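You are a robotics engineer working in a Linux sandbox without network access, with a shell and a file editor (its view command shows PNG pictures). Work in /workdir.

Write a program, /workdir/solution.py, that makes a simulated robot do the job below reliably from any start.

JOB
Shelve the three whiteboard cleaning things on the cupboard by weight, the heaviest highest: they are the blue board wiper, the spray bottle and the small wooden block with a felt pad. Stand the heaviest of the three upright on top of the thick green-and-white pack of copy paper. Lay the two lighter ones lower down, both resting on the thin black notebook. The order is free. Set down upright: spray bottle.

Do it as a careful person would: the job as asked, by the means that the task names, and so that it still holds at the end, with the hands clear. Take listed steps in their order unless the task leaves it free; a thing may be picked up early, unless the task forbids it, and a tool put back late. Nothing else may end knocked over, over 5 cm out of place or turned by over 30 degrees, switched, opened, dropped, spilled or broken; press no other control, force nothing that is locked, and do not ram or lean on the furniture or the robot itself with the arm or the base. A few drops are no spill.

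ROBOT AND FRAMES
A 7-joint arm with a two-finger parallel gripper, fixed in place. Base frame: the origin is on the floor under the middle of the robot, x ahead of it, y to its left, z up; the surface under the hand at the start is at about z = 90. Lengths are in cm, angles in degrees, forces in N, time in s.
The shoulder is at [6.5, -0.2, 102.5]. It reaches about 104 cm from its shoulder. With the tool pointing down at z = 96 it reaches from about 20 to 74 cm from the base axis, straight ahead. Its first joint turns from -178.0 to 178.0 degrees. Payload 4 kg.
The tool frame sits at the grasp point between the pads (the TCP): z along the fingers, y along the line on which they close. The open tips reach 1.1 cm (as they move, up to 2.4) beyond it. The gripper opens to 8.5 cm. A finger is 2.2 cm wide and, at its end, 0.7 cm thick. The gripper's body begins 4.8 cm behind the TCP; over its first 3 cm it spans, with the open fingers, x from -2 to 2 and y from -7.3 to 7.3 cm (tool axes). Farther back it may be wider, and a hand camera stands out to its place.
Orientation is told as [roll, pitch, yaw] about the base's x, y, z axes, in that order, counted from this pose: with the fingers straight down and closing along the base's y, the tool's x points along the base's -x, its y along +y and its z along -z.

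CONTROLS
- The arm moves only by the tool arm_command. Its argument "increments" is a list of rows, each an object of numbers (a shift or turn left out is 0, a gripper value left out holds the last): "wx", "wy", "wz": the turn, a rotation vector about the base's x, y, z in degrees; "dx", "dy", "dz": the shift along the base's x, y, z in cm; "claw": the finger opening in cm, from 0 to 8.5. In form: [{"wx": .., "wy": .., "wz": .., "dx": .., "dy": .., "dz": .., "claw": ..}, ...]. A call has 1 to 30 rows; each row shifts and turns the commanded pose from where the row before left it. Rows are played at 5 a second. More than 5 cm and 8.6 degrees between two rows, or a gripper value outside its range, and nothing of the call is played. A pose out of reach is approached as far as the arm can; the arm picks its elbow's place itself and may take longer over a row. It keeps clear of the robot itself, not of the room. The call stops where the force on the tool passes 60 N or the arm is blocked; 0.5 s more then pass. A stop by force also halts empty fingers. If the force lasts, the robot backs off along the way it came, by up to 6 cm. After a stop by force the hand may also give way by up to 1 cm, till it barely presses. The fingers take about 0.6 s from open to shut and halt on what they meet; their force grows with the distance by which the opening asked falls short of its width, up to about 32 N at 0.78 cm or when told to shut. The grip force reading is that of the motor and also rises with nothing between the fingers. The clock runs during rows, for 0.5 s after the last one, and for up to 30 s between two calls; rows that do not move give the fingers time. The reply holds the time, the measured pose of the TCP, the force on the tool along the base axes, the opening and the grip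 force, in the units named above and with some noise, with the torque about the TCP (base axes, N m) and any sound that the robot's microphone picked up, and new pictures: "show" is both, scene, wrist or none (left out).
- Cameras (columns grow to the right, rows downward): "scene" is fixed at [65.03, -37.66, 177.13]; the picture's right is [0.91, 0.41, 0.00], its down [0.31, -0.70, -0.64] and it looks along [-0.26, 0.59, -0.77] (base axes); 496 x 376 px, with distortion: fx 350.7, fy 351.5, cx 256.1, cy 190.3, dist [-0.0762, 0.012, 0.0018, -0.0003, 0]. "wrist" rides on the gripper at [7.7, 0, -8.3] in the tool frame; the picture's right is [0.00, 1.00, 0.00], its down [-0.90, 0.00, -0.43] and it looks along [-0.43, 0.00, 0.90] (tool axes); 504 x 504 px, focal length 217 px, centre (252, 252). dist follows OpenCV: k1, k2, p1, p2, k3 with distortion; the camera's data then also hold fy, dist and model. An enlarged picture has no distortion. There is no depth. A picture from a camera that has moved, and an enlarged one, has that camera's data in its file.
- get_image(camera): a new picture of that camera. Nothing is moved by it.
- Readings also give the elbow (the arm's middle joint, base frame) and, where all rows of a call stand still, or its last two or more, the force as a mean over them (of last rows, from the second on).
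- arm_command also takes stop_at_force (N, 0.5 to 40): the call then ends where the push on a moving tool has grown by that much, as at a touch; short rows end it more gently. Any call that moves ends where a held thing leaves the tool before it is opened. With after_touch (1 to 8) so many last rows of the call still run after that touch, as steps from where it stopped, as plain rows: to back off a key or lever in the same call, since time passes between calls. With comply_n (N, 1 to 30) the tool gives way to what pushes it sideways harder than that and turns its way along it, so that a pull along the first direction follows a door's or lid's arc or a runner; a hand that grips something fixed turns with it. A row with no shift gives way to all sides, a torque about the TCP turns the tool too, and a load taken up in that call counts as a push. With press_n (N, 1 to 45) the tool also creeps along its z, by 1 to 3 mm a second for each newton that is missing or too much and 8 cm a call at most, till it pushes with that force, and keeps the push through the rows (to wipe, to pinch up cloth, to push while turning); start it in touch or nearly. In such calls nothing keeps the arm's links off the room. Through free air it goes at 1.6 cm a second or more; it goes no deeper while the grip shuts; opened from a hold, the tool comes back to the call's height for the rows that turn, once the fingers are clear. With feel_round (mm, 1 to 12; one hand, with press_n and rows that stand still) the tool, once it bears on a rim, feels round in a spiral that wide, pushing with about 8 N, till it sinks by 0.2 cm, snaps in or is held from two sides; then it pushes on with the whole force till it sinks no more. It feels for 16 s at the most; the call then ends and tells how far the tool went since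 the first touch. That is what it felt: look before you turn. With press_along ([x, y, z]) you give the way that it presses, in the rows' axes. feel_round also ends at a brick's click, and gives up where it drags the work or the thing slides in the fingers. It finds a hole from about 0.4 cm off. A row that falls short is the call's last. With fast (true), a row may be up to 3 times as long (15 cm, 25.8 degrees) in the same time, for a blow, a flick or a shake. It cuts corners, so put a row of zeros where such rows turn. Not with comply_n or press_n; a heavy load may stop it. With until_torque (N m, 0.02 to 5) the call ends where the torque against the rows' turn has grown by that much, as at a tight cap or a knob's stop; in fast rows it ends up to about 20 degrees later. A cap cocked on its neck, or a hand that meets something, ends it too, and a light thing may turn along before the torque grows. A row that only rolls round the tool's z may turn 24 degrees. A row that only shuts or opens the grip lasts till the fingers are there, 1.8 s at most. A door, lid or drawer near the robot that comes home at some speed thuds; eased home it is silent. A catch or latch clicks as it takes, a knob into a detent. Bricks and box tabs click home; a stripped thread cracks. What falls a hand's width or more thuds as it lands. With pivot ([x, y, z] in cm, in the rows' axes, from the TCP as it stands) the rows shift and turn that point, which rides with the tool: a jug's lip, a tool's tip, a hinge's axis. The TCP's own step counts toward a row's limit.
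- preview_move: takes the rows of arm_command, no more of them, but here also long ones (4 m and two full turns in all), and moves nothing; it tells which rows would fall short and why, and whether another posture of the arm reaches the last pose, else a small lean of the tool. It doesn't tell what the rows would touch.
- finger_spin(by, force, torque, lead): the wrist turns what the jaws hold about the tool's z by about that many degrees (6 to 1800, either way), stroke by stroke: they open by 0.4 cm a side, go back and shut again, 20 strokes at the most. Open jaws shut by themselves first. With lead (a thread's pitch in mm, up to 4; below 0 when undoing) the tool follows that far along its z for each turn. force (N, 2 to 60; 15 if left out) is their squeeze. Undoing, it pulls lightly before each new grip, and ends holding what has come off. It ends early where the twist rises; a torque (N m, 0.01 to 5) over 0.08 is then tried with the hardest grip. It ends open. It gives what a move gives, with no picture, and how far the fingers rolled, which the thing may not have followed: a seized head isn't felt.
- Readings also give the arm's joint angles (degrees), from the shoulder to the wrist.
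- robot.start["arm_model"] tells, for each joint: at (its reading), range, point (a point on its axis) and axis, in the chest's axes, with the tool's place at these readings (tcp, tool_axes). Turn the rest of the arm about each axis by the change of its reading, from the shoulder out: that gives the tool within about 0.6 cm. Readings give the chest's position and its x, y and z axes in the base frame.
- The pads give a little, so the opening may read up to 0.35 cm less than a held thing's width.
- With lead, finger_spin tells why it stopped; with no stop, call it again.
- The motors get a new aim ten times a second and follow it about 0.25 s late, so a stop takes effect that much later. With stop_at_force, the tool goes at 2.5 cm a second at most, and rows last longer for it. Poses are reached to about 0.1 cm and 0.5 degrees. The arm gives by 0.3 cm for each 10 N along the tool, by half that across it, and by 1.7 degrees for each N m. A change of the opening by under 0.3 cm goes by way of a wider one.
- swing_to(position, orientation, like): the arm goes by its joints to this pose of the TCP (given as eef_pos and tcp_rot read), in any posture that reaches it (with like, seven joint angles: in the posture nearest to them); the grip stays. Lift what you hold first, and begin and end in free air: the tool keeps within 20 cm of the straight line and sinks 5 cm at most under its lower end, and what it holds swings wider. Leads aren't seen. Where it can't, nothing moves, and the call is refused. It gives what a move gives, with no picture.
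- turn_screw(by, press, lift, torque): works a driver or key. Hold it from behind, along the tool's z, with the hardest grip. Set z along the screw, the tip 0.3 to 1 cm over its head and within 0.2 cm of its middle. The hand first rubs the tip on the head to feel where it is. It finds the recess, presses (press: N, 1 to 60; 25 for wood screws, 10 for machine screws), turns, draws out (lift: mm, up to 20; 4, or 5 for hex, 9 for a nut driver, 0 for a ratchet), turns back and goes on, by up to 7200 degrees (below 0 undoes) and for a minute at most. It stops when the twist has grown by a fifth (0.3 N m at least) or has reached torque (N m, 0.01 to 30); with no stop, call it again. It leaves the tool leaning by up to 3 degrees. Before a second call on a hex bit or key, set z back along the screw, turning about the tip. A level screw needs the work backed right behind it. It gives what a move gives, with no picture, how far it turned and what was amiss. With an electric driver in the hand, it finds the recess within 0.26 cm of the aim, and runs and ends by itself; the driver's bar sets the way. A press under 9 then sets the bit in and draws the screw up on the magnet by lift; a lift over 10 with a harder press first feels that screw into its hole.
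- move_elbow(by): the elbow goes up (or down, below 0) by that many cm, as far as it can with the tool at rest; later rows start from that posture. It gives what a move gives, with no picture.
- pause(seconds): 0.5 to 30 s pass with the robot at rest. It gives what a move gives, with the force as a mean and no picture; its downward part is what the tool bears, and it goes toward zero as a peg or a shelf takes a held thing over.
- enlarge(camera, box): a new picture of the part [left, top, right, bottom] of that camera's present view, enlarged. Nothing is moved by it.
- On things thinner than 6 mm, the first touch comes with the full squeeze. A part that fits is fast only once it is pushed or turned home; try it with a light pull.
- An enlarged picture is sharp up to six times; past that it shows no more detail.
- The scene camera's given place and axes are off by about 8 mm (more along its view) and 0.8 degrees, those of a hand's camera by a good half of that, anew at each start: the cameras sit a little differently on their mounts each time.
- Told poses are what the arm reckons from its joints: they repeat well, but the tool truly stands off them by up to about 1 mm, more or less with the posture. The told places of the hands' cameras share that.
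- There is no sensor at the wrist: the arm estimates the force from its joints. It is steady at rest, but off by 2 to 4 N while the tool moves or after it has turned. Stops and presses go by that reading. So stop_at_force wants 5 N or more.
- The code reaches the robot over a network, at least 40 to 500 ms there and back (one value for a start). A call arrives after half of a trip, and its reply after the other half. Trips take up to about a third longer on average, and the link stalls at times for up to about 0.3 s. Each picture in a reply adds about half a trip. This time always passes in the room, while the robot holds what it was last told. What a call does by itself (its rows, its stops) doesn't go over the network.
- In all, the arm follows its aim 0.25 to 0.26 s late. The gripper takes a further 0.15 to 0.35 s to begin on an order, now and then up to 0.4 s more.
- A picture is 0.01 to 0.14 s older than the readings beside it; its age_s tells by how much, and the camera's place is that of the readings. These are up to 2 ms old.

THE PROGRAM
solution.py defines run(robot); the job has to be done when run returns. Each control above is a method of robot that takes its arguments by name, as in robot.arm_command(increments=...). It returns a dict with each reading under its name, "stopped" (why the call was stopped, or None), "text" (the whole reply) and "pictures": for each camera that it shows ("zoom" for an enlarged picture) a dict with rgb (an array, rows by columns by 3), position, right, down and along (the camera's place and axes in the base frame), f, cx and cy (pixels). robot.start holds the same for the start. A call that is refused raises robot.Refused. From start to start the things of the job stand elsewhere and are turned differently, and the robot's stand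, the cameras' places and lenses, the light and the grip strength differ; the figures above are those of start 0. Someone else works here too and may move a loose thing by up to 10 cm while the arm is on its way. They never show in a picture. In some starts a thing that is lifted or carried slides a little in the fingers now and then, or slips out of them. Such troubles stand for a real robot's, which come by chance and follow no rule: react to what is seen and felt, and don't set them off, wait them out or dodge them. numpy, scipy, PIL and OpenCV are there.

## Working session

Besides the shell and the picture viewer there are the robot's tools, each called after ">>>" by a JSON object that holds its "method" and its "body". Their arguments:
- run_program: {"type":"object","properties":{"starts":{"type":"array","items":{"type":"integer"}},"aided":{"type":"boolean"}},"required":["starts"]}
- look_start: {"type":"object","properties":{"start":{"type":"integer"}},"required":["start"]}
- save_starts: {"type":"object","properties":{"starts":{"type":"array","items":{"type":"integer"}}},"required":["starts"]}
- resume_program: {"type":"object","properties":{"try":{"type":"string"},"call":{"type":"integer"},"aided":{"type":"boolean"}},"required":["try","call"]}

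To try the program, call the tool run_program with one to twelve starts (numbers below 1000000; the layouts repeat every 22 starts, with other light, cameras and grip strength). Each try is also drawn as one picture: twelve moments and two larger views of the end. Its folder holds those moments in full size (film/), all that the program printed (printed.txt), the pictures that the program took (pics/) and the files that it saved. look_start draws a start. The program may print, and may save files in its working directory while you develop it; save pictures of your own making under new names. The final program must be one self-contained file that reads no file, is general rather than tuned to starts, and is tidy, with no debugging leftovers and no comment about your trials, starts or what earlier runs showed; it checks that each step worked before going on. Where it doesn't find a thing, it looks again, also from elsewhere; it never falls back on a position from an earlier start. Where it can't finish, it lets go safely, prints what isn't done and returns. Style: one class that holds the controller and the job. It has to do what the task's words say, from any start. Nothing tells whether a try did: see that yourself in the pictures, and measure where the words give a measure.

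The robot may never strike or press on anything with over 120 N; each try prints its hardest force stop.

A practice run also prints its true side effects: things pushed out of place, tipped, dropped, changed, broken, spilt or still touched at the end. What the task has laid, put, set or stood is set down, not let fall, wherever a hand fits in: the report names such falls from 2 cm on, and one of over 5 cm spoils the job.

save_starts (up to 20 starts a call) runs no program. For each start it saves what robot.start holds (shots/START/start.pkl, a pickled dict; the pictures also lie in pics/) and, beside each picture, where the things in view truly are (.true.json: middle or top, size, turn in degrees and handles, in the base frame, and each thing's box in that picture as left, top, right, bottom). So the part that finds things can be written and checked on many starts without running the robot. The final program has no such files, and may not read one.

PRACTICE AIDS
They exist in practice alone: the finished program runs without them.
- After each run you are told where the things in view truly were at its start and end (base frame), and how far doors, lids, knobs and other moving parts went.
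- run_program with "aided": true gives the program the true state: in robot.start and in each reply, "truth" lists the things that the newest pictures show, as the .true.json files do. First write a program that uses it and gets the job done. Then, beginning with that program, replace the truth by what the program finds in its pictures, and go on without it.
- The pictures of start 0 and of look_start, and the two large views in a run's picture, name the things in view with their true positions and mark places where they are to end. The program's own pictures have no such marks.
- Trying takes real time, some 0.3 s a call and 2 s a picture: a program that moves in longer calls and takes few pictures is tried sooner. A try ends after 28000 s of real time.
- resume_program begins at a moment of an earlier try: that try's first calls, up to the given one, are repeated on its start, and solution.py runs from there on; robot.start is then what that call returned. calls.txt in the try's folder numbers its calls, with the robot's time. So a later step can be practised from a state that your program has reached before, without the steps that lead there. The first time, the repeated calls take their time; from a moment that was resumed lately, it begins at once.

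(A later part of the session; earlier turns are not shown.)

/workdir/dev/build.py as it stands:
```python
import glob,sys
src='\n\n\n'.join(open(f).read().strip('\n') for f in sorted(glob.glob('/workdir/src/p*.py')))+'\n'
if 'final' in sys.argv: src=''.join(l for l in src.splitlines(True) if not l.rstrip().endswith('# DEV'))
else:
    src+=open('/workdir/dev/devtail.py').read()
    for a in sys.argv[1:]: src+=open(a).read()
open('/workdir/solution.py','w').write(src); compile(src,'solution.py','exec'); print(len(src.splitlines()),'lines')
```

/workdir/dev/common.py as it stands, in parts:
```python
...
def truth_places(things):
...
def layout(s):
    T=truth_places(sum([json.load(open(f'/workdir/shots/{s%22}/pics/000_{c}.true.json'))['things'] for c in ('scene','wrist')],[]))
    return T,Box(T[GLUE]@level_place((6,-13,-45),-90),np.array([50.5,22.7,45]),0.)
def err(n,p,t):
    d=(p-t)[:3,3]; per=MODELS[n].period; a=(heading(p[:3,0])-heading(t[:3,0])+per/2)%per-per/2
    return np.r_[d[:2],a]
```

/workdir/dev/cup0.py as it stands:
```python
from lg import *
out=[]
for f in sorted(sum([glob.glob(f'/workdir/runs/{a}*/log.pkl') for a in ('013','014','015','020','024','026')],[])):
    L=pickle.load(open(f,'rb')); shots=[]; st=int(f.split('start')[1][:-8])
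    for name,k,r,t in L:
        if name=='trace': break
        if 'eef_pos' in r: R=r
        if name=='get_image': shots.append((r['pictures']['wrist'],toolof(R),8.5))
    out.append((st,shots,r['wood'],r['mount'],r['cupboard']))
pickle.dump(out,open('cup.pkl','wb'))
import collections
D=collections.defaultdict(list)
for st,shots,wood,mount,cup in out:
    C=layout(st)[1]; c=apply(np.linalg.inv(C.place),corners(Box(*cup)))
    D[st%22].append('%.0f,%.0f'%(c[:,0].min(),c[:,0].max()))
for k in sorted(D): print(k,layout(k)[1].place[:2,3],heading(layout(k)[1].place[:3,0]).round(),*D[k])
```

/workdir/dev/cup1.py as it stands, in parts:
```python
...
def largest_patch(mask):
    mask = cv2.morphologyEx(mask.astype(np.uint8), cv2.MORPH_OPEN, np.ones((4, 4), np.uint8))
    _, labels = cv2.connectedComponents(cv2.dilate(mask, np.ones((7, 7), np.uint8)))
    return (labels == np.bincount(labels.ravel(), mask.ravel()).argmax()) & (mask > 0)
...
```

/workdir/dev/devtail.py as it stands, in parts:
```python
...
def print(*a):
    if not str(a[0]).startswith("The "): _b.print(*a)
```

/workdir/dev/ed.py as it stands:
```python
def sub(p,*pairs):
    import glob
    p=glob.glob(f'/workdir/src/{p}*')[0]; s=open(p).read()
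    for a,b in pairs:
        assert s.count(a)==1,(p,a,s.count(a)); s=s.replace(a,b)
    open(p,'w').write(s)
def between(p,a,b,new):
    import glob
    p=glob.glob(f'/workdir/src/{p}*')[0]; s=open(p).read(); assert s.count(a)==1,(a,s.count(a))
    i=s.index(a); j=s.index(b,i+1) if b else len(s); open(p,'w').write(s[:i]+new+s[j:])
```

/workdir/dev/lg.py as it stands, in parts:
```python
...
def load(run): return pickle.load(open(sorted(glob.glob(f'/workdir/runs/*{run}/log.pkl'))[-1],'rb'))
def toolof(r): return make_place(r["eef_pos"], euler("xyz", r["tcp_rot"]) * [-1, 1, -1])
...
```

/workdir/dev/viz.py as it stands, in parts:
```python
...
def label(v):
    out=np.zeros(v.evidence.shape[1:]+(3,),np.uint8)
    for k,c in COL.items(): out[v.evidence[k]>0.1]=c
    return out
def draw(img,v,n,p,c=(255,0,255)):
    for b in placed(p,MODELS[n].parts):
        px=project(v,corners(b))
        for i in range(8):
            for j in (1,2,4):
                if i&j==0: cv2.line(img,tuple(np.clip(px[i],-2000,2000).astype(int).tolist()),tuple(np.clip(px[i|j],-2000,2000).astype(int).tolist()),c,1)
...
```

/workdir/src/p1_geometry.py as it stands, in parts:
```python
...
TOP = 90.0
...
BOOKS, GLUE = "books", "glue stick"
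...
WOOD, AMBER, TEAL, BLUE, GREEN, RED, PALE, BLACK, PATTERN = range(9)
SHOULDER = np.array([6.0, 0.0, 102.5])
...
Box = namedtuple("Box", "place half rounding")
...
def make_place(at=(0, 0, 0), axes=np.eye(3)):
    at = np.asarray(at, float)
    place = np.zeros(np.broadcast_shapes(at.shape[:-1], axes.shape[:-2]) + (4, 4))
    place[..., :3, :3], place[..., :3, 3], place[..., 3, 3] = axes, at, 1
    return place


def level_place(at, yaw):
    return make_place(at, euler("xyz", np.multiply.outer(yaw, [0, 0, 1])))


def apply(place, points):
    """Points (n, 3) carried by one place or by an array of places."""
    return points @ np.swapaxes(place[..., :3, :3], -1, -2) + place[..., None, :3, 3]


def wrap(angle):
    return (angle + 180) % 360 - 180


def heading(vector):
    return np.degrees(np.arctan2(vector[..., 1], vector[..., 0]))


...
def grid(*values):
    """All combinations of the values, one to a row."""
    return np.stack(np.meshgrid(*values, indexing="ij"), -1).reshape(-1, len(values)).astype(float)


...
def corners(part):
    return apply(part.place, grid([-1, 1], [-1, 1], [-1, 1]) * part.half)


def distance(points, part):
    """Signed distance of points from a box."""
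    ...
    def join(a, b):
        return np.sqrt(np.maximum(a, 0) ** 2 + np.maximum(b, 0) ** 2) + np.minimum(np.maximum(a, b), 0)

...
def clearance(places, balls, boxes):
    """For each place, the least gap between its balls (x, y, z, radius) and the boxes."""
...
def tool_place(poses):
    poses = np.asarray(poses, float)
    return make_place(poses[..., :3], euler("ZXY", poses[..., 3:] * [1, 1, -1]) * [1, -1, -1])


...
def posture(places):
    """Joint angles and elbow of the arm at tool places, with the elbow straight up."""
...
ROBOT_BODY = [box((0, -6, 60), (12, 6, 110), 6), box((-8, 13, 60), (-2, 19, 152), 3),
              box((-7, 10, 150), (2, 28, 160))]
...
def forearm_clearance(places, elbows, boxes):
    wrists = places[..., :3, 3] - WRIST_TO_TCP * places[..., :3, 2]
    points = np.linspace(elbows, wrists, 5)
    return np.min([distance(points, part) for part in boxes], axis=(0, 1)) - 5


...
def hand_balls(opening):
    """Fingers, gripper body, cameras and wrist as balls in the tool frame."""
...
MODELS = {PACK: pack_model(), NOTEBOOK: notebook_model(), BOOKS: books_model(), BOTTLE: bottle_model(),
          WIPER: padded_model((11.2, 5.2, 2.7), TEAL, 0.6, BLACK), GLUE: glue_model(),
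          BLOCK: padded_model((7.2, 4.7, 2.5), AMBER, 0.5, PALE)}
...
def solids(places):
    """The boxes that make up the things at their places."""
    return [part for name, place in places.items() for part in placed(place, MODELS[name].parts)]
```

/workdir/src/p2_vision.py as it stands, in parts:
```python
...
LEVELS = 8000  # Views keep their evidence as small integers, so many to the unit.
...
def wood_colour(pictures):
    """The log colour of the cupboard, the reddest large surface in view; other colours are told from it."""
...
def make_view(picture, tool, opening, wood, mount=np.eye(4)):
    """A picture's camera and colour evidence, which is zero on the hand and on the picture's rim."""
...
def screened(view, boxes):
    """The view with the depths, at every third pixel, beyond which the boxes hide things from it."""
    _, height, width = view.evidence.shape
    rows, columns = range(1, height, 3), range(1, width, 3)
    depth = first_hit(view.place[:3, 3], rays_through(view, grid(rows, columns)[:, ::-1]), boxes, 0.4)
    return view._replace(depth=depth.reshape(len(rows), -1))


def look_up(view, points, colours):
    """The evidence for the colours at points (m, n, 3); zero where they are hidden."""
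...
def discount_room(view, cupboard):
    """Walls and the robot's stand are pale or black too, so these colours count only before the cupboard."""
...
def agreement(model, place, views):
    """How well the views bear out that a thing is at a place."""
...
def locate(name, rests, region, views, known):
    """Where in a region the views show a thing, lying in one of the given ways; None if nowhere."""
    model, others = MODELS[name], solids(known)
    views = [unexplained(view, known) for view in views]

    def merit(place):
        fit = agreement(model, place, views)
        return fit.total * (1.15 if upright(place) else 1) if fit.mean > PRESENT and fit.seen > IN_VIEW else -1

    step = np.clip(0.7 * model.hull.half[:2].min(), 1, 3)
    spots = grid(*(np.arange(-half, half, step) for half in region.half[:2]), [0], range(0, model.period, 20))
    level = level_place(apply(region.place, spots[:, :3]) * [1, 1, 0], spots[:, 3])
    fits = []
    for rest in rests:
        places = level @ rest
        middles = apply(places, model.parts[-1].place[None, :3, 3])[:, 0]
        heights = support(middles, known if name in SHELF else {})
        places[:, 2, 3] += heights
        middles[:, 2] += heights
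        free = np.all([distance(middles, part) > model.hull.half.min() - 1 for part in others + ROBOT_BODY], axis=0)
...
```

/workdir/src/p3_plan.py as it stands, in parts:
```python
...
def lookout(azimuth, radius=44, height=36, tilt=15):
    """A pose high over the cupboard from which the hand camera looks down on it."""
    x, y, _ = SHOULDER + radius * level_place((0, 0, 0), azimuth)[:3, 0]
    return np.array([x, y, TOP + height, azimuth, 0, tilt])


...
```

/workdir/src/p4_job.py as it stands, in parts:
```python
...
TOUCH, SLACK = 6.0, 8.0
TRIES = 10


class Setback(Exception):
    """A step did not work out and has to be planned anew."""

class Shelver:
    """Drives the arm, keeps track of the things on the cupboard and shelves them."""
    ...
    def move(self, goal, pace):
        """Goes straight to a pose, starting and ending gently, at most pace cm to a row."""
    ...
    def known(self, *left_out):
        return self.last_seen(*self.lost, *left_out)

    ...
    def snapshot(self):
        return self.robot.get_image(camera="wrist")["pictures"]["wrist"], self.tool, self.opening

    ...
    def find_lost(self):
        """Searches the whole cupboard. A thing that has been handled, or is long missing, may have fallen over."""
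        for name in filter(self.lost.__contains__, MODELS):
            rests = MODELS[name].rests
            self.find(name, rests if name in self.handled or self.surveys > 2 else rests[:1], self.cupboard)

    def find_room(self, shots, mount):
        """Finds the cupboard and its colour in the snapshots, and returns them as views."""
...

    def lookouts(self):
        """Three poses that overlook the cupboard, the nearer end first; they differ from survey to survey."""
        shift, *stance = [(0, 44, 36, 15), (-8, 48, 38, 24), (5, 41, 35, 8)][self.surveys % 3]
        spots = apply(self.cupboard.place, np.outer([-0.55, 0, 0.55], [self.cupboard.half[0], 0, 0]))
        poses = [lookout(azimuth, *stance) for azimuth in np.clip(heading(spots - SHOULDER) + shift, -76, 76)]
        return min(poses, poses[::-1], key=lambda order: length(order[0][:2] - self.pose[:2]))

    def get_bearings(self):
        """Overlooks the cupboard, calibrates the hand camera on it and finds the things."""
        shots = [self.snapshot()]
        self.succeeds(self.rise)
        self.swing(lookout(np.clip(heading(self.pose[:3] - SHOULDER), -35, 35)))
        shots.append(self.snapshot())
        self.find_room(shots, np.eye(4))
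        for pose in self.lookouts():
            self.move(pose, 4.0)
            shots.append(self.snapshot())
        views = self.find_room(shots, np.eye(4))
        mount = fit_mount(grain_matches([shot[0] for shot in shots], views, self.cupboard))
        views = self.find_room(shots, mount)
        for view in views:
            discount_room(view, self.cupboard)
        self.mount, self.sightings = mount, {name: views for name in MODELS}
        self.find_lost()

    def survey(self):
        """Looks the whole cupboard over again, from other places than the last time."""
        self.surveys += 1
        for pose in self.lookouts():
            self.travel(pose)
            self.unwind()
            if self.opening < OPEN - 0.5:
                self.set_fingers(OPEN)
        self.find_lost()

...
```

View /workdir/my/viz.png

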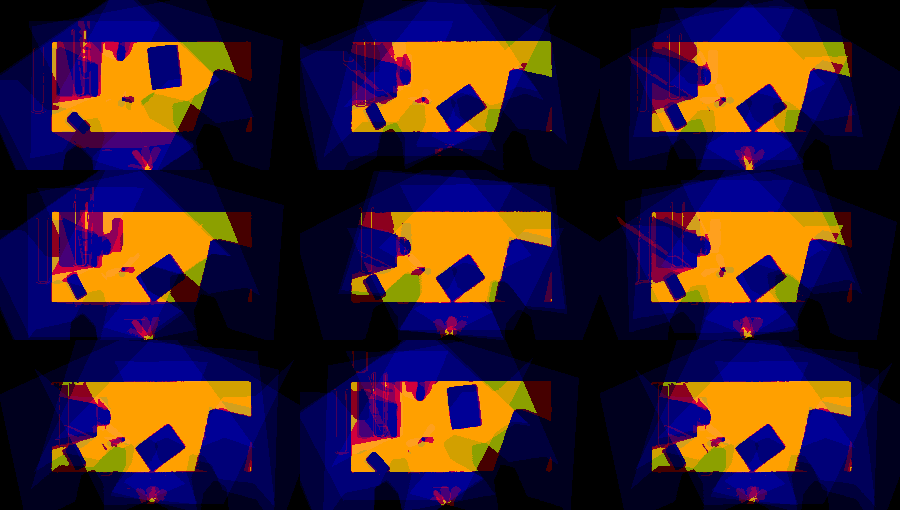

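```bash
cd /workdir/dev; cat > e31.py <<'E'
from ed import *
between('p2','def find_cupboard(views):','def grain_matches','''def largest_patch(mask):
    """The largest part of a mask that hangs together across small gaps, without its thin streaks."""
    mask = cv2.morphologyEx(mask.astype(np.uint8), cv2.MORPH_OPEN, np.ones((7, 7), np.uint8))
    _, labels = cv2.connectedComponents(cv2.dilate(mask, np.ones((17, 17), np.uint8)))
    return (labels == np.bincount(labels.ravel(), mask.ravel()).argmax()) & (mask > 0)


def find_cupboard(views):
    """The cupboard as a box with y toward the wall behind it, or None.

    Its depth is what the views agree on. For its length one view is enough, as things may hide its ends.
    """
    axis = np.arange(-110, 110, 0.5)
    plane = grid(axis, axis, [TOP]).reshape(len(axis), len(axis), 3)
    votes = np.sign([look_up(view, plane, WOOD) for view in views])
    spots = plane[largest_patch(votes.sum(0) >= (2 if len(views) > 3 else 1))]
    if len(spots) < 1000:
        return None
    centre, size, yaw = cv2.minAreaRect(spots[:, :2].astype(np.float32))
    place = level_place((*centre, TOP / 2), yaw + (90 if size[1] > size[0] else 0))
    if place[:2, 1] @ place[:2, 3] < 0:
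        place = place @ level_place((0, 0, 0), 180)
    along, across, _ = np.moveaxis(apply(np.linalg.inv(place), plane), 2, 0)
    along = along[largest_patch((votes > 0).any(0) & (np.abs(across) < min(size) / 2))]
    place = place @ make_place(((along.min() + along.max()) / 2, 0, 0))
    return Box(place, np.array([np.ptp(along), min(size), TOP]) / 2, 0.0)


''')
E
python3 e31.py; cat > cup3.py <<'E'
from common import *
import collections
D=collections.defaultdict(list)
for st,shots,wood,mount,cup in pickle.load(open('cup.pkl','rb')):
    V=[make_view(*s,wood,mount) for s in shots]; C=layout(st)[1]; txt=''
    w2=wood_colour([s[0] for s in shots[:2]])
    for vs in ([make_view(*s,w2) for s in shots[:2]],V):
        b=find_cupboard(vs); c=apply(np.linalg.inv(C.place),corners(b)); txt+='%.0f,%.0f>'%(c[:,0].min(),c[:,0].max())
    o=apply(np.linalg.inv(C.place),corners(Box(*cup)))
    D[st%22].append(txt[:-1]); D['y'].append((c[:,1].min(),c[:,1].max(),o[:,1].min(),o[:,1].max(),wrap(heading(b.place[:3,0])-heading(C.place[:3,0]))))
y=np.array(D.pop('y')); print(y.min(0),y.max(0))
for k in sorted(D): print(k,*D[k])
E
python3 cup3.py
```

```text
[-22.97  22.07 -22.26  22.7   -0.  ] [-22.3   22.85 -21.7   23.56   0.32]
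0 -50,52>-49,51 -42,51>-49,51 -26,52>-49,51
1 -44,52>-49,51 -34,52>-49,51
2 -46,52>-49,51 -43,51>-49,51
3 -51,52>-49,51 -49,52>-49,51 -51,52>-49,51 -51,52>-49,51
4 -50,52>-49,51 -49,52>-49,51 -48,53>-49,51
5 -50,52>-49,51 -50,51>-49,51 -50,52>-49,51 -49,51>-49,51 -51,51>-49,51
6 -49,40>-49,51 -50,43>-49,51 -49,31>-49,51 -50,52>-49,51 -51,41>-49,51 -39,50>-49,51 -39,50>-49,51
7 -48,51>-49,51 -48,50>-49,51 -48,50>-49,51 -44,50>-49,51
8 -50,52>-49,51
9 -43,51>-49,51 -49,51>-49,51
10 -50,51>-49,51 -49,52>-50,51
11 -24,51>-49,51 -47,50>-49,51
12 -50,51>-49,51 -49,51>-49,51
13 -50,33>-49,51 -50,32>-49,51
14 -49,52>-49,51 -48,51>-49,51
15 -49,50>-49,51 -26,51>-49,51 -49,50>-49,51 -32,54>-49,51 -48,50>-49,51 -49,52>-49,51
16 -48,51>-49,51 -49,52>-49,51
17 -50,52>-49,51 -50,52>-49,51 -47,52>-49,51
19 -51,53>-49,51
20 -49,52>-49,51 -46,51>-49,52 -48,50>-49,51
21 -44,53>-49,51 -44,50>-49,51 -47,52>-49,51
```

```bash
cd /workdir/dev; cat > lk.py <<'E'
from common import *
for st in [(44,36,15),(48,38,24),(41,35,8),(50,35,10),(52,34,8)]:
    row=[]
    for az in (60,76,85,92,100):
        p=tool_place(lookout(az,*st)); j,e=posture(p)
        up=min(distance(np.linspace(SHOULDER,e,9)[3:],b).min() for b in ROBOT_BODY[1:])
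        row.append('%d: fore %.1f upper %.1f hand %.1f'%(az,forearm_clearance(p[None],e[None],ROBOT_BODY)[0],up,clearance(p,hand_balls(8.5),ROBOT_BODY)))
    print(st,j.round(),'cam',apply(tool_place(lookout(0,*st)),np.array([[7.7,0,-8.3]]))[0]-[6,0,0]); print('   ',' | '.join(row))
E
python3 lk.py; grep -h "mast" /workdir/dev/*.md /workdir/*.md 2>/dev/null | head
```

```text
(44, 36, 15) [100.   9.   0.  58.  -0.  97.  -0.] cam [ 49.29   0.   136.01]
    60: fore 5.4 upper 10.4 hand 16.7 | 76: fore 3.0 upper 8.9 hand 9.0 | 85: fore 0.9 upper 8.2 hand 5.1 | 92: fore -1.9 upper 7.7 hand 2.9 | 100: fore -4.7 upper 7.3 hand 1.9
(48, 38, 24) [100.   9.   0.  58.   0.  89.  -0.] cam [ 51.66   0.   138.71]
    60: fore 5.3 upper 10.3 hand 16.4 | 76: fore 2.9 upper 8.9 hand 8.6 | 85: fore 0.8 upper 8.3 hand 4.6 | 92: fore -2.0 upper 7.8 hand 2.4 | 100: fore -5.3 upper 7.5 hand 1.4
(41, 35, 8) [100.  10.   0.  58.  -0. 104.   0.] cam [ 47.47   0.   134.29]
    60: fore 5.5 upper 10.5 hand 17.2 | 76: fore 3.2 upper 8.8 hand 9.4 | 85: fore 0.9 upper 8.1 hand 5.7 | 92: fore -1.8 upper 7.5 hand 3.6 | 100: fore -4.7 upper 7.1 hand 2.6
(50, 35, 10) [100.  23.   0.  40.  -0. 107.   0.] cam [ 56.14   0.   134.51]
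    60: fore 10.2 upper 14.5 hand 22.9 | 76: fore 6.1 upper 11.5 hand 15.8 | 85: fore 2.3 upper 9.4 hand 12.7 | 92: fore -0.7 upper 7.4 hand 11.3 | 100: fore -2.2 upper 5.1 hand 10.4
(52, 34, 8) [100.  29.   0.  32.  -0. 111.   0.] cam [ 58.47   0.   133.29]
    60: fore 12.6 upper 14.5 hand 25.4 | 76: fore 7.5 upper 11.5 hand 18.5 | 85: fore 4.3 upper 9.4 hand 15.6 | 92: fore 2.2 upper 7.5 hand 14.3 | 100: fore 0.5 upper 5.1 hand 13.5
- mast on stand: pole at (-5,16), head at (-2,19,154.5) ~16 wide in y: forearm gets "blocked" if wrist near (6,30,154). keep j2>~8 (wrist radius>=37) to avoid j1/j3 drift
```

```bash
cd /workdir/dev; cat > e32.py <<'E'
from ed import *
sub('p4',
("""        shift, *stance = [(0, 44, 36, 15), (-8, 48, 38, 24), (5, 41, 35, 8)][self.surveys % 3]
        spots = apply(self.cupboard.place, np.outer([-0.55, 0, 0.55], [self.cupboard.half[0], 0, 0]))
        poses = [lookout(azimuth, *stance) for azimuth in np.clip(heading(spots - SHOULDER) + shift, -76, 76)]
""","""        shares, limit, stance = SURVEYS[self.surveys % len(SURVEYS)]
        spots = apply(self.cupboard.place, np.outer(shares, [self.cupboard.half[0], 0, 0]))
        poses = [lookout(azimuth, *stance) for azimuth in np.clip(heading(spots - SHOULDER), -limit, limit)]
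"""),
("""TRIES = 10
""","""TRIES = 10
# Where along the cupboard to look, how far the arm may turn toward the robot's mast, and the lookouts' stance.
SURVEYS = [((-0.55, 0, 0.55), 76, (44, 36, 15)), ((-0.65, 0.1, 0.65), 76, (48, 38, 24)),
           ((-0.9, 0, 0.9), 85, (52, 34, 8)), ((-0.7, -0.1, 0.45), 76, (41, 35, 8))]
"""))
E
python3 e32.py; python3 build.py; python3 lint.py
```

```text
1460 lines
unused run
```

>>> {"method": "run_program", "body": {"starts": [314,248,255], "aided": true}}

```text
start 314: the program ran to its end; ended at 273 s after 150 calls; force stops 0; side effects: none; picture: runs/028_start314/film.png
truly, at the start (base frame, cm): alcohol spray bottle middle [55.5, 21.7, 101.2], turned 0.0 degrees; ream of paper middle [42.6, -36.6, 92.6], turned -13.0 degrees; felt cleaning block middle [39.7, 23.3, 91.2], turned 35.0 degrees; notebook middle [40.7, -5.7, 90.6], turned 36.0 degrees; board wiper middle [36.8, 36.1, 91.3], turned 28.0 degrees; glue stick middle [45.3, 13.0, 94.8], turned 0.0 degrees; alcohol spray bottle trigger middle [52.4, 21.7, 108.0], turned to -0.0 degrees (shut 0.0, open 20.0); book middle [54.3, 27.6, 101.7], turned -90.0 degrees
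truly, at the end (base frame, cm): alcohol spray bottle middle [42.4, -36.5, 106.4], turned -43.0 degrees; ream of paper middle [42.6, -36.6, 92.6], turned -13.0 degrees; felt cleaning block middle [40.2, -1.1, 92.5], turned -55.0 degrees; notebook middle [40.7, -5.7, 90.6], turned 36.0 degrees; board wiper middle [44.0, -9.6, 92.6], turned 35.0 degrees; alcohol spray bottle trigger middle [40.2, -34.4, 113.2], turned to -0.0 degrees (shut 0.0, open 20.0)
truly, parts that move: alcohol spray bottle trigger turns from 0 (shut) to 20 (open) degrees: -0 at the start, -0 to -0 on the way, -0 at the end
Setback: the way to the spray bottle is not clear

start 248: the program ran to its end; ended at 242 s after 135 calls; force stops 0; side effects: none; picture: runs/028_start248/film.png
truly, at the start (base frame, cm): alcohol spray bottle middle [55.5, 21.7, 101.2], turned 0.0 degrees; ream of paper middle [42.6, -36.6, 92.6], turned -13.0 degrees; felt cleaning block middle [39.7, 23.3, 91.2], turned 35.0 degrees; notebook middle [40.7, -5.7, 90.6], turned 36.0 degrees; board wiper middle [36.8, 36.1, 91.3], turned 28.0 degrees; glue stick middle [45.3, 13.0, 94.8], turned 0.0 degrees; alcohol spray bottle trigger middle [52.4, 21.7, 108.0], turned to -0.0 degrees (shut 0.0, open 20.0)
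truly, at the end (base frame, cm): alcohol spray bottle middle [42.0, -36.1, 106.4], turned -43.0 degrees; ream of paper middle [42.6, -36.6, 92.6], turned -13.0 degrees; felt cleaning block middle [40.0, -0.7, 92.5], turned -55.0 degrees; notebook middle [40.7, -5.7, 90.6], turned 35.0 degrees; board wiper middle [44.0, -9.3, 92.6], turned 36.0 degrees; alcohol spray bottle trigger middle [39.7, -34.0, 113.2], turned to -0.0 degrees (shut 0.0, open 20.0)
truly, parts that move: alcohol spray bottle trigger turns from 0 (shut) to 20 (open) degrees: -0 at the start, -0 to -0 on the way, -0 at the end
Setback: the way to the spray bottle is not clear
Setback: the hand touched something on its way to the spray bottle

start 255: the program ran to its end; ended at 220 s after 111 calls; force stops 0; side effects: none; picture: runs/028_start255/film.png
truly, at the start (base frame, cm): alcohol spray bottle middle [67.3, 14.5, 101.2], turned -5.0 degrees; ream of paper middle [41.6, -36.5, 92.6], turned 159.0 degrees; felt cleaning block middle [35.3, 20.9, 91.2], turned -15.0 degrees; notebook middle [60.8, -7.4, 90.6], turned 97.0 degrees; board wiper middle [33.2, 35.3, 91.3], turned 45.0 degrees; book middle [54.3, 31.3, 101.7], turned -90.0 degrees; book middle [54.3, 35.0, 101.7], turned -90.0 degrees; book middle [54.3, 27.6, 101.7], turned -90.0 degrees; glue stick middle [45.3, 13.0, 94.8], turned 0.0 degrees; alcohol spray bottle trigger middle [64.2, 14.7, 108.0], turned to -0.0 degrees (shut 0.0, open 20.0)
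truly, at the end (base frame, cm): alcohol spray bottle middle [42.0, -36.0, 106.4], turned -66.0 degrees; ream of paper middle [41.6, -36.5, 92.6], turned 159.0 degrees; felt cleaning block middle [64.7, -4.6, 92.5], turned 7.0 degrees; notebook middle [60.8, -7.4, 90.6], turned 97.0 degrees; board wiper middle [55.9, -8.2, 92.6], turned -82.0 degrees; book middle [54.3, 27.6, 101.7], turned -90.0 degrees; book middle [54.3, 31.3, 101.7], turned -90.0 degrees; book middle [54.3, 35.0, 101.7], turned -90.0 degrees; glue stick middle [45.3, 13.0, 94.8], turned 0.0 degrees
truly, parts that move: alcohol spray bottle trigger turns from 0 (shut) to 20 (open) degrees: -0 at the start, -0 to -0 on the way, -0 at the end; left cupboard door slides from 0 (shut) to 335 (open) mm: 0 at the start, 0 to 0 on the way, 0 at the end
```

```bash
cd /workdir/dev; cat > pe.py <<'E'
from lg import *
# place errors over time for named things
L=load(sys.argv[1]); lo,hi=int(sys.argv[2]),int(sys.argv[3]); names=[n for n in MODELS if any(a in n for a in sys.argv[4:])]
n=-1; T={}; last=None; out={}
for name,k,r,t in L:
    if name!='trace':
        n+=1
        if 'truth' in r: T.update(truth_places(r['truth']))
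    elif lo<=n<=hi: out[n]=' '.join('%s %s'%(x[:5],err(x,r['places'][x],T[x]).round(1)) for x in names if x in r['places'] and x in T)
for n,s in out.items(): print(n,s)
E
python3 lg.py 028_start248 9 45 | grep -v get_image; python3 pe.py 028_start248 9 45 bottle books; python3 lg.py 028_start314 9 32 | grep -v "get_image\|find"; python3 pe.py 028_start314 9 32 bottle books
```

```text
9 arm_c 9  t18 [ 47.5  14.4 126.   19.3  -0.5  15.1] w 8.51 fz 4.6 
   find pack of copy paper (array([ 42.88, -36.8 ,  90.  ]), np.float64(1.0), array([ 0.28, -0.2 ,  0.13]))
   find notebook (array([40.89, -5.52, 90.  ]), np.float64(1.0), array([ 0.19,  0.18, -0.44]))
   find books (array([54.77, 36.73, 90.  ]), np.float64(1.0), array([   0.47,    5.43, -111.04]))
   find spray bottle (array([56.23, 21.68, 90.  ]), np.float64(1.0), array([-0.12, -0.02, -2.93]))
   find board wiper (array([36.08, 36.06, 90.  ]), np.float64(1.0), array([-0.72, -0.04, -3.46]))
   find glue stick (array([45.07, 12.91, 90.  ]), np.float64(1.0), array([-0.23, -0.09,  0.17]))
   find felt block (array([39.62, 23.39, 90.  ]), np.float64(1.0), array([-0.08,  0.09,  2.53]))
   grip spray bottle [ 56.2  21.7 111.4  27.1   0.   15. ] [8.4 2.4 3.8]
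11 arm_c 2 claw t34 [ 47.5  14.4 126.   19.3  -0.4  15.2] w 8.51 fz 3.5 
12 arm_c 5  t35 [ 53.9  20.5 121.   26.8  -0.2  15.2] w 8.51 fz 1.8 
   find books (array([54.12, 35.17, 90.  ]), np.float64(1.0), array([ -0.18,   3.87, -62.8 ]))
14 arm_c 2 claw t38 [ 53.9  20.5 121.   26.8  -0.1  15.3] w 8.51 fz 3.1 
15 arm_c 8  t40 [ 52.3  19.7 127.7  26.8  -0.1  15.3] w 8.51 fz 3.3 
   find board wiper None
   grip spray bottle [ 56.4  21.7 111.3 -16.    0.   10. ] [8.4 2.4 2.5]
17 arm_c 2 claw t42 [ 52.3  19.7 127.7  26.8  -0.1  15.3] w 8.51 fz 3.1 
18 arm_c 10  t45 [ 54.7  22.2 121.1 -16.   -0.2  10.2] w 8.51 fz 3.5 
20 arm_c 2 claw t48 [ 54.7  22.1 121.1 -16.   -0.2  10.2] w 8.51 fz 3.1 
21 arm_c 6 G t49 [ 54.8  22.2 120.6 -16.   -0.2  10.2] w 8.51 fz 0.2 stopped in row 3: the force on the tool changed by as much a
22 arm_c 4 G t50 [ 55.2  22.1 118.7 -15.2   0.1  10. ] w 8.51 fz -0.5 
24 arm_c 6 G t53 [ 55.7  21.9 116.2 -15.2   0.    9.9] w 8.51 fz 0.2 
26 arm_c 6 G t56 [ 56.1  21.9 114.8 -15.2   0.2  10. ] w 8.51 fz -0.8 stopped in row 6: the force on the tool changed by as much a
27 arm_c 2 G t57 [ 56.1  21.9 114.7 -14.8   0.6  10.2] w 8.51 fz 1.7 stopped in row 2: the force on the tool changed by as much a
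28 arm_c 11  t60 [ 54.2  22.2 124.5 -14.8  -0.1   9.9] w 8.51 fz 0.5 
   grip spray bottle [ 56.6  21.7 111.4  29.4   0.   20. ] [7.2 2.4 2.1]
30 arm_c 2 claw t63 [ 54.3  22.2 124.5 -14.8  -0.1   9.9] w 7.2 fz 0.4 
31 arm_c 11  t66 [ 53.6  20.  120.8  29.1  -0.5  19.7] w 7.2 fz 0.0 
33 arm_c 2 claw t68 [ 53.6  20.  120.8  29.   -0.5  19.6] w 7.2 fz 0.0 
34 arm_c 5 G t69 [ 54.3  20.4 118.4  29.5  -0.6  20. ] w 7.25 fz 0.7 
36 arm_c 6 G t72 [ 55.1  20.9 116.   30.   -0.6  19.9] w 7.2 fz 0.4 
38 arm_c 6 G t75 [ 55.8  21.3 113.7  30.   -0.6  19.9] w 7.2 fz 1.4 
40 arm_c 6 G t77 [ 56.6  21.8 111.3  30.   -0.6  19.9] w 7.2 fz 0.5 
   find felt block None
42 arm_c 2 claw t80 [ 56.6  21.8 111.5  30.1  -0.7  20. ] w 2.41 fz 1.7 
43 arm_c 7  t82 [ 56.6  21.8 114.9  30.1  -0.7  19.9] w 2.41 fz -7.4 
   release spray bottle [ 42.9 -36.8 116.6 -42.9   0.   20. ] [ 6.4  2.4 -0. ]
45 arm_c 19  t88 [ 57.8   4.4 114.7   7.7  -0.6  19.8] w 2.41 fz -6.3 
10 books [   0.5    5.4 -111. ] spray [-0.1 -0.  -2.9]
13 books [   0.5    5.4 -111. ] spray [ 0.   0.  -0.5]
16 books [ -0.2   3.9 -62.8] spray [ 0.  0. -1.]
19 books [ -0.2   3.9 -62.8] spray [ 0.1  0.1 -0.4]
23 books [ -0.2   3.9 -62.9] spray [ 0.2  0.  -0.6]
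25 books [ -0.2   3.9 -62.9] spray [ 0.2  0.  -0.1]
29 books [ -0.3   3.9 -62.2] spray [ 0.3 -0.  -0.6]
32 books [ -0.2   3.9 -62.2] spray [ 0.2  0.  -0.5]
35 books [ -0.3   3.9 -62.3] spray [ 0.3  0.  -0. ]
37 books [  0.2   3.9 -63.7] spray [ 0.3  0.1 -0.1]
39 books [  0.1   3.9 -63.5] spray [0.3 0.1 0.1]
41 books [  0.1   3.9 -63.6] spray [0.3 0.1 0.7]
44 books [  0.2   3.9 -61.9] spray [ 0.3 -0.   0.1]
9 arm_c 9  t18 [ 47.5  14.7 126.   19.7  -0.3  15.1] w 8.52 fz -1.8 
   grip spray bottle [ 56.3  21.5 111.4 176.9   0.  -25. ] [8.4 2.4 5.8]
11 arm_c 2 claw t33 [ 47.5  14.7 126.   19.7  -0.3  15.1] w 8.52 fz -2.3 
12 arm_c 27  t40 [ 41.   20.4 124.1 128.8  -4.7  -2. ] w 8.52 fz -0.5 
14 arm_c 16  t45 [ 52.1  21.7 120.4 177.    0.  -24.9] w 8.52 fz -1.1 
16 arm_c 2 claw t47 [ 52.1  21.7 120.5 177.    0.  -24.9] w 8.52 fz -0.9 
17 arm_c 9  t49 [ 48.7  21.9 127.7 177.    0.  -24.9] w 8.52 fz -2.8 
   grip spray bottle [ 56.3  20.5 105.2  86.9   0.   80. ] [3.8 2.7 1.4]
19 arm_c 2 claw t52 [ 48.7  21.9 127.7 177.    0.  -24.9] w 3.84 fz -1.8 
20 arm_c 13  t56 [ 50.8  16.2 117.9 140.5  -2.   -1.4] w 3.84 fz 0.3 
22 arm_c 13  t61 [ 52.9  10.7 108.2 103.7  -3.3  22.2] w 3.84 fz -0.9 
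24 arm_c 16  t65 [ 55.7  10.6 106.9  86.6  -0.2  80. ] w 3.84 fz 2.0 
26 arm_c 2 claw t67 [ 55.7  10.7 106.9  86.6  -0.2  80. ] w 3.84 fz 0.8 
27 arm_c 6 G t69 [ 56.2  13.3 106.5  88.2  -0.1  80. ] w 3.84 fz 1.5 
29 arm_c 5 G t71 [ 56.2  15.8 106.   88.6  -0.1  80.1] w 3.84 fz -0.3 
31 arm_c 6 G t74 [ 56.2  18.2 105.6  88.6  -0.1  80. ] w 3.84 fz 0.6 
10 books [  3.6  11.7 -90.3] spray [-0.  -0.2 -3.1]
13 books [  3.6  11.7 -90.3] spray [-0.  -0.3 -3.9]
15 books [0.7 0.1 2.4] spray [-0.  -0.2 -3.1]
18 books [ 0.7 -0.   2. ] spray [-0.  -0.2 -3.1]
21 books [ 0.6 -0.1  2.1] spray [-0.  -0.2 -2.1]
23 books [ 0.6 -0.1  2.1] spray [ 0.1 -0.1 -1.3]
25 books [ 0.6 -0.1  2.1] spray [ 0.1 -0.1 -1.5]
28 books [ 0.6 -0.1  2.1] spray [ 0.1 -0.1 -1.5]
30 books [ 0.6 -0.1  2.1] spray [ 0.1 -0.1 -1.5]
32 books [ 0.6 -0.1  2.1] spray [ 0.  -0.1 -5.5]
```

```bash
cd /workdir/dev; cat > bk.py <<'E'
from lg import *
from viz import label,draw,dots
L=load(sys.argv[1]); shots=[]; st=int(sys.argv[1].split('start')[1])
for name,k,r,t in L:
    if name=='trace': break
    if 'eef_pos' in r: R=r
    if name=='get_image': shots.append((r['pictures']['wrist'],toolof(R),8.5))
T,C=layout(st); V=[make_view(*s,r['wood'],r['mount']) for s in shots]; a=[];b=[]
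for s,v in zip(shots,V):
    discount_room(v,Box(*r['cupboard'])); v=screened(v,solids({k:p for k,p in T.items() if k!=BOOKS}))
    print(np.round(agreement(MODELS[BOOKS],T[BOOKS],[v]),3),np.round(agreement(MODELS[BOOKS],T[BOOKS],[v._replace(depth=None)]),3))
    im=s[0]['rgb'].copy(); lb=label(v._replace(evidence=v.evidence/LEVELS)); draw(lb,v,BOOKS,T[BOOKS]); a.append(im[:340]); b.append(lb[:340])
pick=list(map(int,sys.argv[2:]))
cv2.imwrite('/workdir/my/viz.png',np.vstack([np.hstack([a[i] for i in pick]),np.hstack([b[i] for i in pick])])[...,::-1])
E
python3 bk.py 028_start314 0 3 4; python3 bk.py 028_start248 0 3 4
```

```text
[0.56 0.14 0.01] [0.27 0.18 0.01]
[0.54 0.14 0.01] [-0.01  0.24 -0.  ]
[0. 0. 0.] [-0.99  0.08 -0.  ]
[0.51 0.19 0.01] [-0.13  0.4  -0.01]
[0.49 0.94 0.06] [0.41 1.   0.05]
[0.63 0.13 0.01] [0.27 0.18 0.01]
[0.6  0.11 0.01] [-0.08  0.21 -0.  ]
[-0.86  0.   -0.  ] [-0.98  0.07 -0.  ]
[0.5  0.18 0.01] [-0.04  0.33 -0.  ]
[0.5  0.94 0.07] [0.42 1.   0.06]
```

View /workdir/my/viz.png

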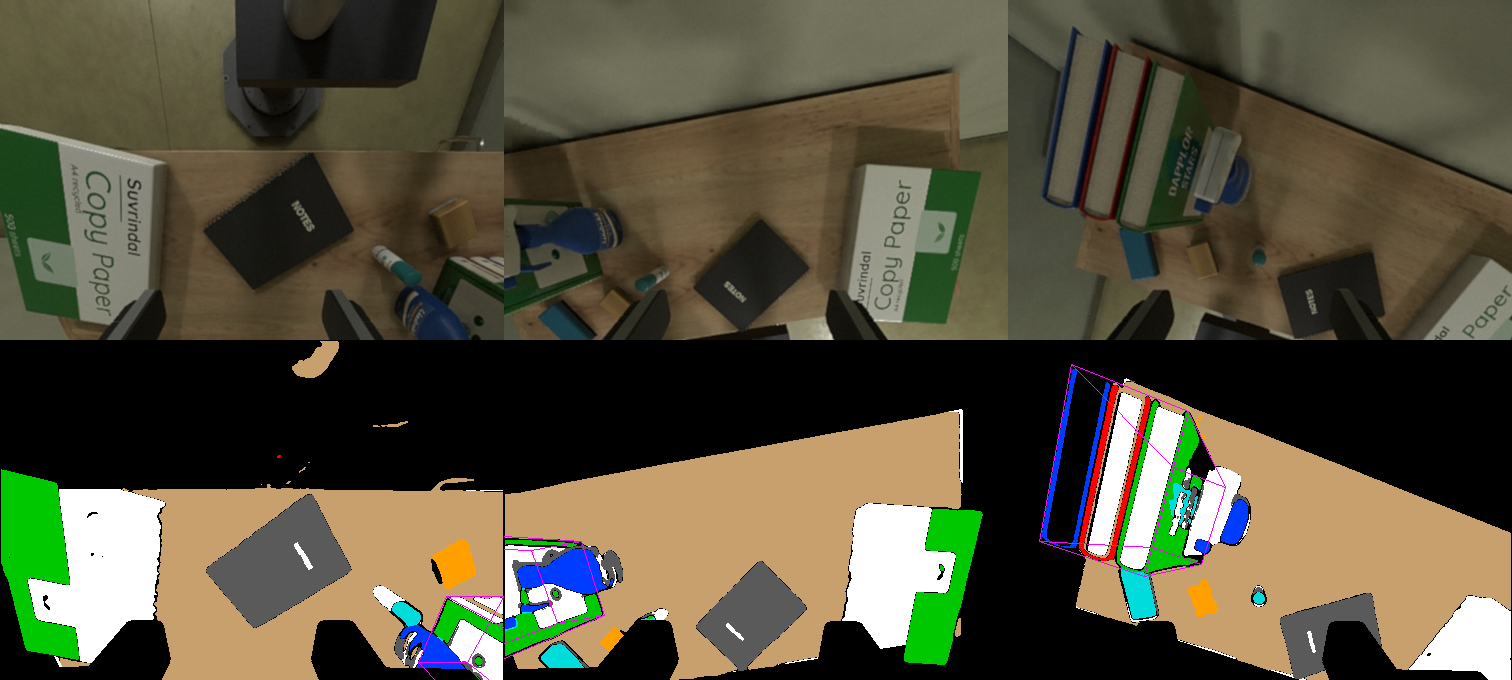

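```bash
cd /workdir/dev; sed -i "s/('013','014','015','020','024','026')/('013','014','015','020','024','026','028')/" cup0.py; python3 cup0.py >/dev/null; cat > ff.py <<'E'
from common import *
from multiprocessing import Pool
cv2.setNumThreads(1)
class R: start={'eef_pos':[0,0,0],'tcp_rot':[0,0,0]}
Shelver.trace=lambda *a:None
def one(a):
    st,shots,wood,mount,cup=a; s=Shelver(R); t=time.process_time()
    V=s.find_room(shots,mount)
    for v in V: discount_room(v,s.cupboard)
    s.sightings={n:V for n in MODELS}; s.find_lost(); T=layout(st)[0]; bad=[]
    for n in MODELS:
        if n in s.lost: bad.append(n[:5]+' lost')
        elif n in T:
            e=err(n,s.places[n],T[n])
            if np.hypot(*e[:2])>1.3 or abs(e[2])>8: bad.append('%s %s'%(n[:5],e.round(1)))
    fit={n:agreement(MODELS[n],p,[screened(v,solids(s.known(n))) for v in V]) for n,p in s.known().items()}
    return st,bad,time.process_time()-t,fit
D=pickle.load(open('cup.pkl','rb'))
if len(sys.argv)>1: D=[d for d in D if str(d[0]%22) in sys.argv[1:]]
with Pool(2) as p: res=p.map(one,D,1)
for st,bad,t,fit in res:
    if bad: print(st,st%22,bad,np.round(fit.get(BOOKS,0),2))
print(len(res),'cpu',np.mean([r[2] for r in res]).round(1))
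for n in MODELS: print(n[:5],np.sort([r[3][n].mean for r in res if n in r[3] and not r[1]])[[0,1,-1]],end='; ')
E
export OMP_NUM_THREADS=1 OPENBLAS_NUM_THREADS=1; time python3 ff.py
```

```text
59 15 ['spray [  0.1  -0.2 -16.8]'] [0.52 2.03 0.11]
59 15 ['spray [  0.1  -0.1 -19. ]'] [0.52 2.04 0.11]
116 6 ['books [   3.     5.2 -101.2]'] [0.31 1.14 0.03]
147 15 ['spray [  0.1  -0.1 -19.1]'] [0.56 1.98 0.11]
226 6 ['books [  2.5   8.9 -90.3]'] [0.28 1.25 0.02]
233 13 ['pack  [ 2.4 -0.7  0.1]'] [0.67 3.93 0.28]
235 15 ['spray [  0.2  -0.2 -15.8]'] [0.52 1.91 0.1 ]
226 6 ['books [  2.1   8.2 -90.1]'] [0.25 1.29 0.02]
248 6 ['books [   0.5    5.4 -111. ]'] [0.18 1.25 0.01]
314 6 ['books [  3.6  11.7 -90.3]'] [0.23 0.97 0.01]
64 cpu 11.9
pack  [0.54 0.55 0.8 ]; noteb [0.81 0.82 0.9 ]; books [0.35 0.42 0.68]; spray [0.56 0.57 0.8 ]; board [0.55 0.6  0.72]; glue  [0.21 0.23 0.57]; felt  [0.28 0.29 0.7 ]; 
real	6m29.255s
user	12m34.935s
sys	0m8.024s
```

```bash
cd /workdir/dev; cat > j3.py <<'E'
from lg import *
o=[]
for f in sorted(sum([glob.glob(f'/workdir/runs/{a}*/log.pkl') for a in ('024','026','028')],[])):
    L=pickle.load(open(f,'rb')); j=[]
    for name,k,r,t in L:
        if name=='trace': break
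        if 'eef_pos' in r: j.append(int(r['joint angles'][2]))
    o.append(j[-4:])
print(o)
E
python3 j3.py; cat > e33.py <<'E'
from ed import *
sub('p2',
("""    step = np.clip(0.7 * model.hull.half[:2].min(), 1, 3)
    spots = grid(*(np.arange(-half, half, step) for half in region.half[:2]), [0], range(0, model.period, 20))
""","""    # The narrow stripes of the books call for finer steps than their size does.
    step, turn = (1.5, 10) if name == BOOKS else (np.clip(0.7 * model.hull.half[:2].min(), 1, 3), 20)
    spots = grid(*(np.arange(-half, half, step) for half in region.half[:2]), [0], range(0, model.period, turn))
"""))
E
python3 e33.py; export OMP_NUM_THREADS=1 OPENBLAS_NUM_THREADS=1; time python3 ff.py 6 13
```

```text
[[2, 9, -6, -19], [2, 11, -1, -14], [0, 5, -8, -20], [0, 9, -5, -20], [0, 4, -10, -20], [0, 7, -5, -18], [-2, 4, -9, -23], [0, 1, 11, 23], [1, 8, -7, -20], [3, 10, -5, -18], [0, 7, -7, -20], [0, 9, -4, -18], [2, 11, -1, -14], [2, 7, -7, -18], [0, 6, -9, -20], [0, -3, -13, -23], [0, -2, -14, -25], [2, 7, -6, -18], [1, 9, -2, -15], [0, 0, 10, 22], [1, 9, -1, -15]]
233 13 ['pack  [ 2.4 -0.7  0.1]'] [0.68 3.93 0.28]
12 cpu 18.8
pack  [0.54 0.56 0.77]; noteb [0.8  0.83 0.86]; books [0.45 0.51 0.66]; spray [0.56 0.61 0.74]; board [0.56 0.56 0.65]; glue  [0.21 0.3  0.45]; felt  [0.43 0.44 0.53]; 
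real	1m57.538s
user	3m44.168s
sys	0m2.638s
```

```bash
cd /workdir/dev; cat > e34.py <<'E'
from ed import *
sub('p4',
("""    def lookouts(self):
        \"\"\"Three poses that overlook the cupboard, the nearer end first; they differ from survey to survey.\"\"\"
        shares, limit, stance = SURVEYS[self.surveys % len(SURVEYS)]
""","""    def next_lookouts(self):
        \"\"\"Three poses that overlook the cupboard, the nearer end first; they differ from survey to survey.\"\"\"
        shares, limit, stance = SURVEYS[self.surveys % len(SURVEYS)]
        self.surveys += 1
"""),
("""        self.find_room(shots, np.eye(4))
        for pose in self.lookouts():
            self.move(pose, 4.0)
            shots.append(self.snapshot())
""","""        for _ in range(2):
            self.find_room(shots, np.eye(4))
            for pose in self.next_lookouts():
                self.move(pose, 4.0)
                shots.append(self.snapshot())
"""),
("""        self.surveys += 1
        for pose in self.lookouts():
""","""        for pose in self.next_lookouts():
"""),
("self.surveys > 2 else","self.surveys > 4 else"))
E
python3 e34.py; grep -n "lookouts\|surveys" x_*.py; python3 build.py; python3 lint.py
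```

```text
1462 lines
unused run
```

>>> {"method": "run_program", "body": {"starts": [314,270,257,264], "aided": true}}

```text
start 314: the program ran to its end; ended at 406 s after 200 calls; force stops 0; side effects: none; picture: runs/029_start314/film.png
truly, at the start (base frame, cm): alcohol spray bottle middle [55.5, 21.7, 101.2], turned 0.0 degrees; ream of paper middle [42.6, -36.6, 92.6], turned -13.0 degrees; felt cleaning block middle [39.7, 23.3, 91.2], turned 35.0 degrees; notebook middle [40.7, -5.7, 90.6], turned 36.0 degrees; board wiper middle [36.8, 36.1, 91.3], turned 28.0 degrees; glue stick middle [45.3, 13.0, 94.8], turned 0.0 degrees; alcohol spray bottle trigger middle [52.4, 21.7, 108.0], turned to -0.0 degrees (shut 0.0, open 20.0); book middle [54.3, 27.6, 101.7], turned -90.0 degrees
truly, at the end (base frame, cm): alcohol spray bottle middle [42.8, -35.8, 106.4], turned -73.0 degrees; ream of paper middle [42.6, -36.6, 92.6], turned -13.0 degrees; felt cleaning block middle [40.3, -1.2, 92.5], turned -55.0 degrees; notebook middle [40.7, -5.7, 90.6], turned 35.0 degrees; board wiper middle [43.8, -9.8, 92.6], turned -144.0 degrees; alcohol spray bottle trigger middle [41.9, -32.9, 113.2], turned to -0.0 degrees (shut 0.0, open 20.0)
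truly, parts that move: alcohol spray bottle trigger turns from 0 (shut) to 20 (open) degrees: -0 at the start, -0 to -0 on the way, -0 at the end
Setback: the board wiper is no longer where it was
Setback: the board wiper slipped out of the fingers

start 270: the program ran to its end; ended at 295 s after 144 calls; force stops 0; side effects: none; picture: runs/029_start270/film.png
truly, at the start (base frame, cm): alcohol spray bottle middle [55.5, 21.7, 101.2], turned 0.0 degrees; ream of paper middle [42.6, -36.6, 92.6], turned -13.0 degrees; felt cleaning block middle [39.7, 23.3, 91.2], turned 35.0 degrees; notebook middle [40.7, -5.7, 90.6], turned 36.0 degrees; board wiper middle [36.8, 36.1, 91.3], turned 28.0 degrees; alcohol spray bottle trigger middle [52.4, 21.7, 108.0], turned to -0.0 degrees (shut 0.0, open 20.0); book middle [54.3, 27.6, 101.7], turned -90.0 degrees; glue stick middle [45.3, 13.0, 94.8], turned 0.0 degrees; book middle [54.3, 31.3, 101.7], turned -90.0 degrees; book middle [54.3, 35.0, 101.7], turned -90.0 degrees
truly, at the end (base frame, cm): alcohol spray bottle middle [42.5, -36.4, 106.4], turned -43.0 degrees; ream of paper middle [42.6, -36.6, 92.6], turned -13.0 degrees; felt cleaning block middle [40.2, -0.7, 92.5], turned -55.0 degrees; notebook middle [40.7, -5.7, 90.6], turned 35.0 degrees; board wiper middle [44.0, -9.5, 92.6], turned 36.0 degrees; alcohol spray bottle trigger middle [40.2, -34.3, 113.2], turned to -0.0 degrees (shut 0.0, open 20.0)
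truly, parts that move: alcohol spray bottle trigger turns from 0 (shut) to 20 (open) degrees: -0 at the start, -0 to -0 on the way, -0 at the end

start 257: the program ran to its end; ended at 295 s after 152 calls; force stops 0; side effects: none; picture: runs/029_start257/film.png
truly, at the start (base frame, cm): alcohol spray bottle middle [45.3, 60.5, 101.2], turned -39.0 degrees; ream of paper middle [62.4, 18.1, 92.6], turned -129.0 degrees; felt cleaning block middle [34.5, 52.6, 91.2], turned -87.0 degrees; notebook middle [40.2, 32.1, 90.6], turned 149.0 degrees; board wiper middle [9.6, 53.2, 91.3], turned 134.0 degrees
truly, at the end (base frame, cm): alcohol spray bottle middle [62.8, 19.6, 106.4], turned -99.0 degrees; ream of paper middle [62.4, 18.1, 92.6], turned -129.0 degrees; felt cleaning block middle [39.6, 27.8, 92.5], turned -121.0 degrees; notebook middle [40.2, 32.1, 90.6], turned 149.0 degrees; board wiper middle [42.4, 36.8, 92.6], turned 149.0 degrees; book middle [22.4, 61.4, 101.7], turned -45.0 degrees; book middle [19.8, 64.1, 101.7], turned -45.0 degrees; book middle [17.2, 66.7, 101.7], turned -45.0 degrees; glue stick middle [26.4, 44.8, 94.8], turned 45.0 degrees
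truly, parts that move: alcohol spray bottle trigger turns from 0 (shut) to 20 (open) degrees: -0 at the start, -0 to -0 on the way, -0 at the end
Setback: the board wiper is no longer where it was

start 264: the program ran to its end; ended at 300 s after 131 calls; force stops 0; side effects: none; picture: runs/029_start264/film.png
truly, at the start (base frame, cm): alcohol spray bottle middle [23.2, 49.9, 101.2], turned -138.0 degrees; ream of paper middle [68.8, 12.4, 92.6], turned -44.0 degrees; felt cleaning block middle [20.7, 33.4, 91.2], turned 139.0 degrees; notebook middle [44.6, 35.3, 90.6], turned 166.0 degrees; board wiper middle [3.5, 54.2, 91.3], turned 158.0 degrees; glue stick middle [26.4, 44.8, 94.8], turned 45.0 degrees; book middle [22.4, 61.4, 101.7], turned -45.0 degrees; book middle [19.8, 64.1, 101.7], turned -45.0 degrees
truly, at the end (base frame, cm): alcohol spray bottle middle [70.2, 12.0, 106.4], turned -180.0 degrees; ream of paper middle [68.8, 12.4, 92.6], turned -44.0 degrees; felt cleaning block middle [41.7, 29.9, 92.5], turned 166.0 degrees; notebook middle [44.6, 35.3, 90.6], turned 166.0 degrees; board wiper middle [45.5, 40.1, 92.6], turned 165.0 degrees; book middle [22.4, 61.4, 101.7], turned -45.0 degrees; book middle [19.8, 64.1, 101.7], turned -45.0 degrees; book middle [17.2, 66.7, 101.7], turned -45.0 degrees; glue stick middle [26.4, 44.8, 94.8], turned 45.0 degrees
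truly, parts that move: alcohol spray bottle trigger turns from 0 (shut) to 20 (open) degrees: -0 at the start, -0 to -0 on the way, -0 at the end
Setback: the felt block is no longer where it was
```

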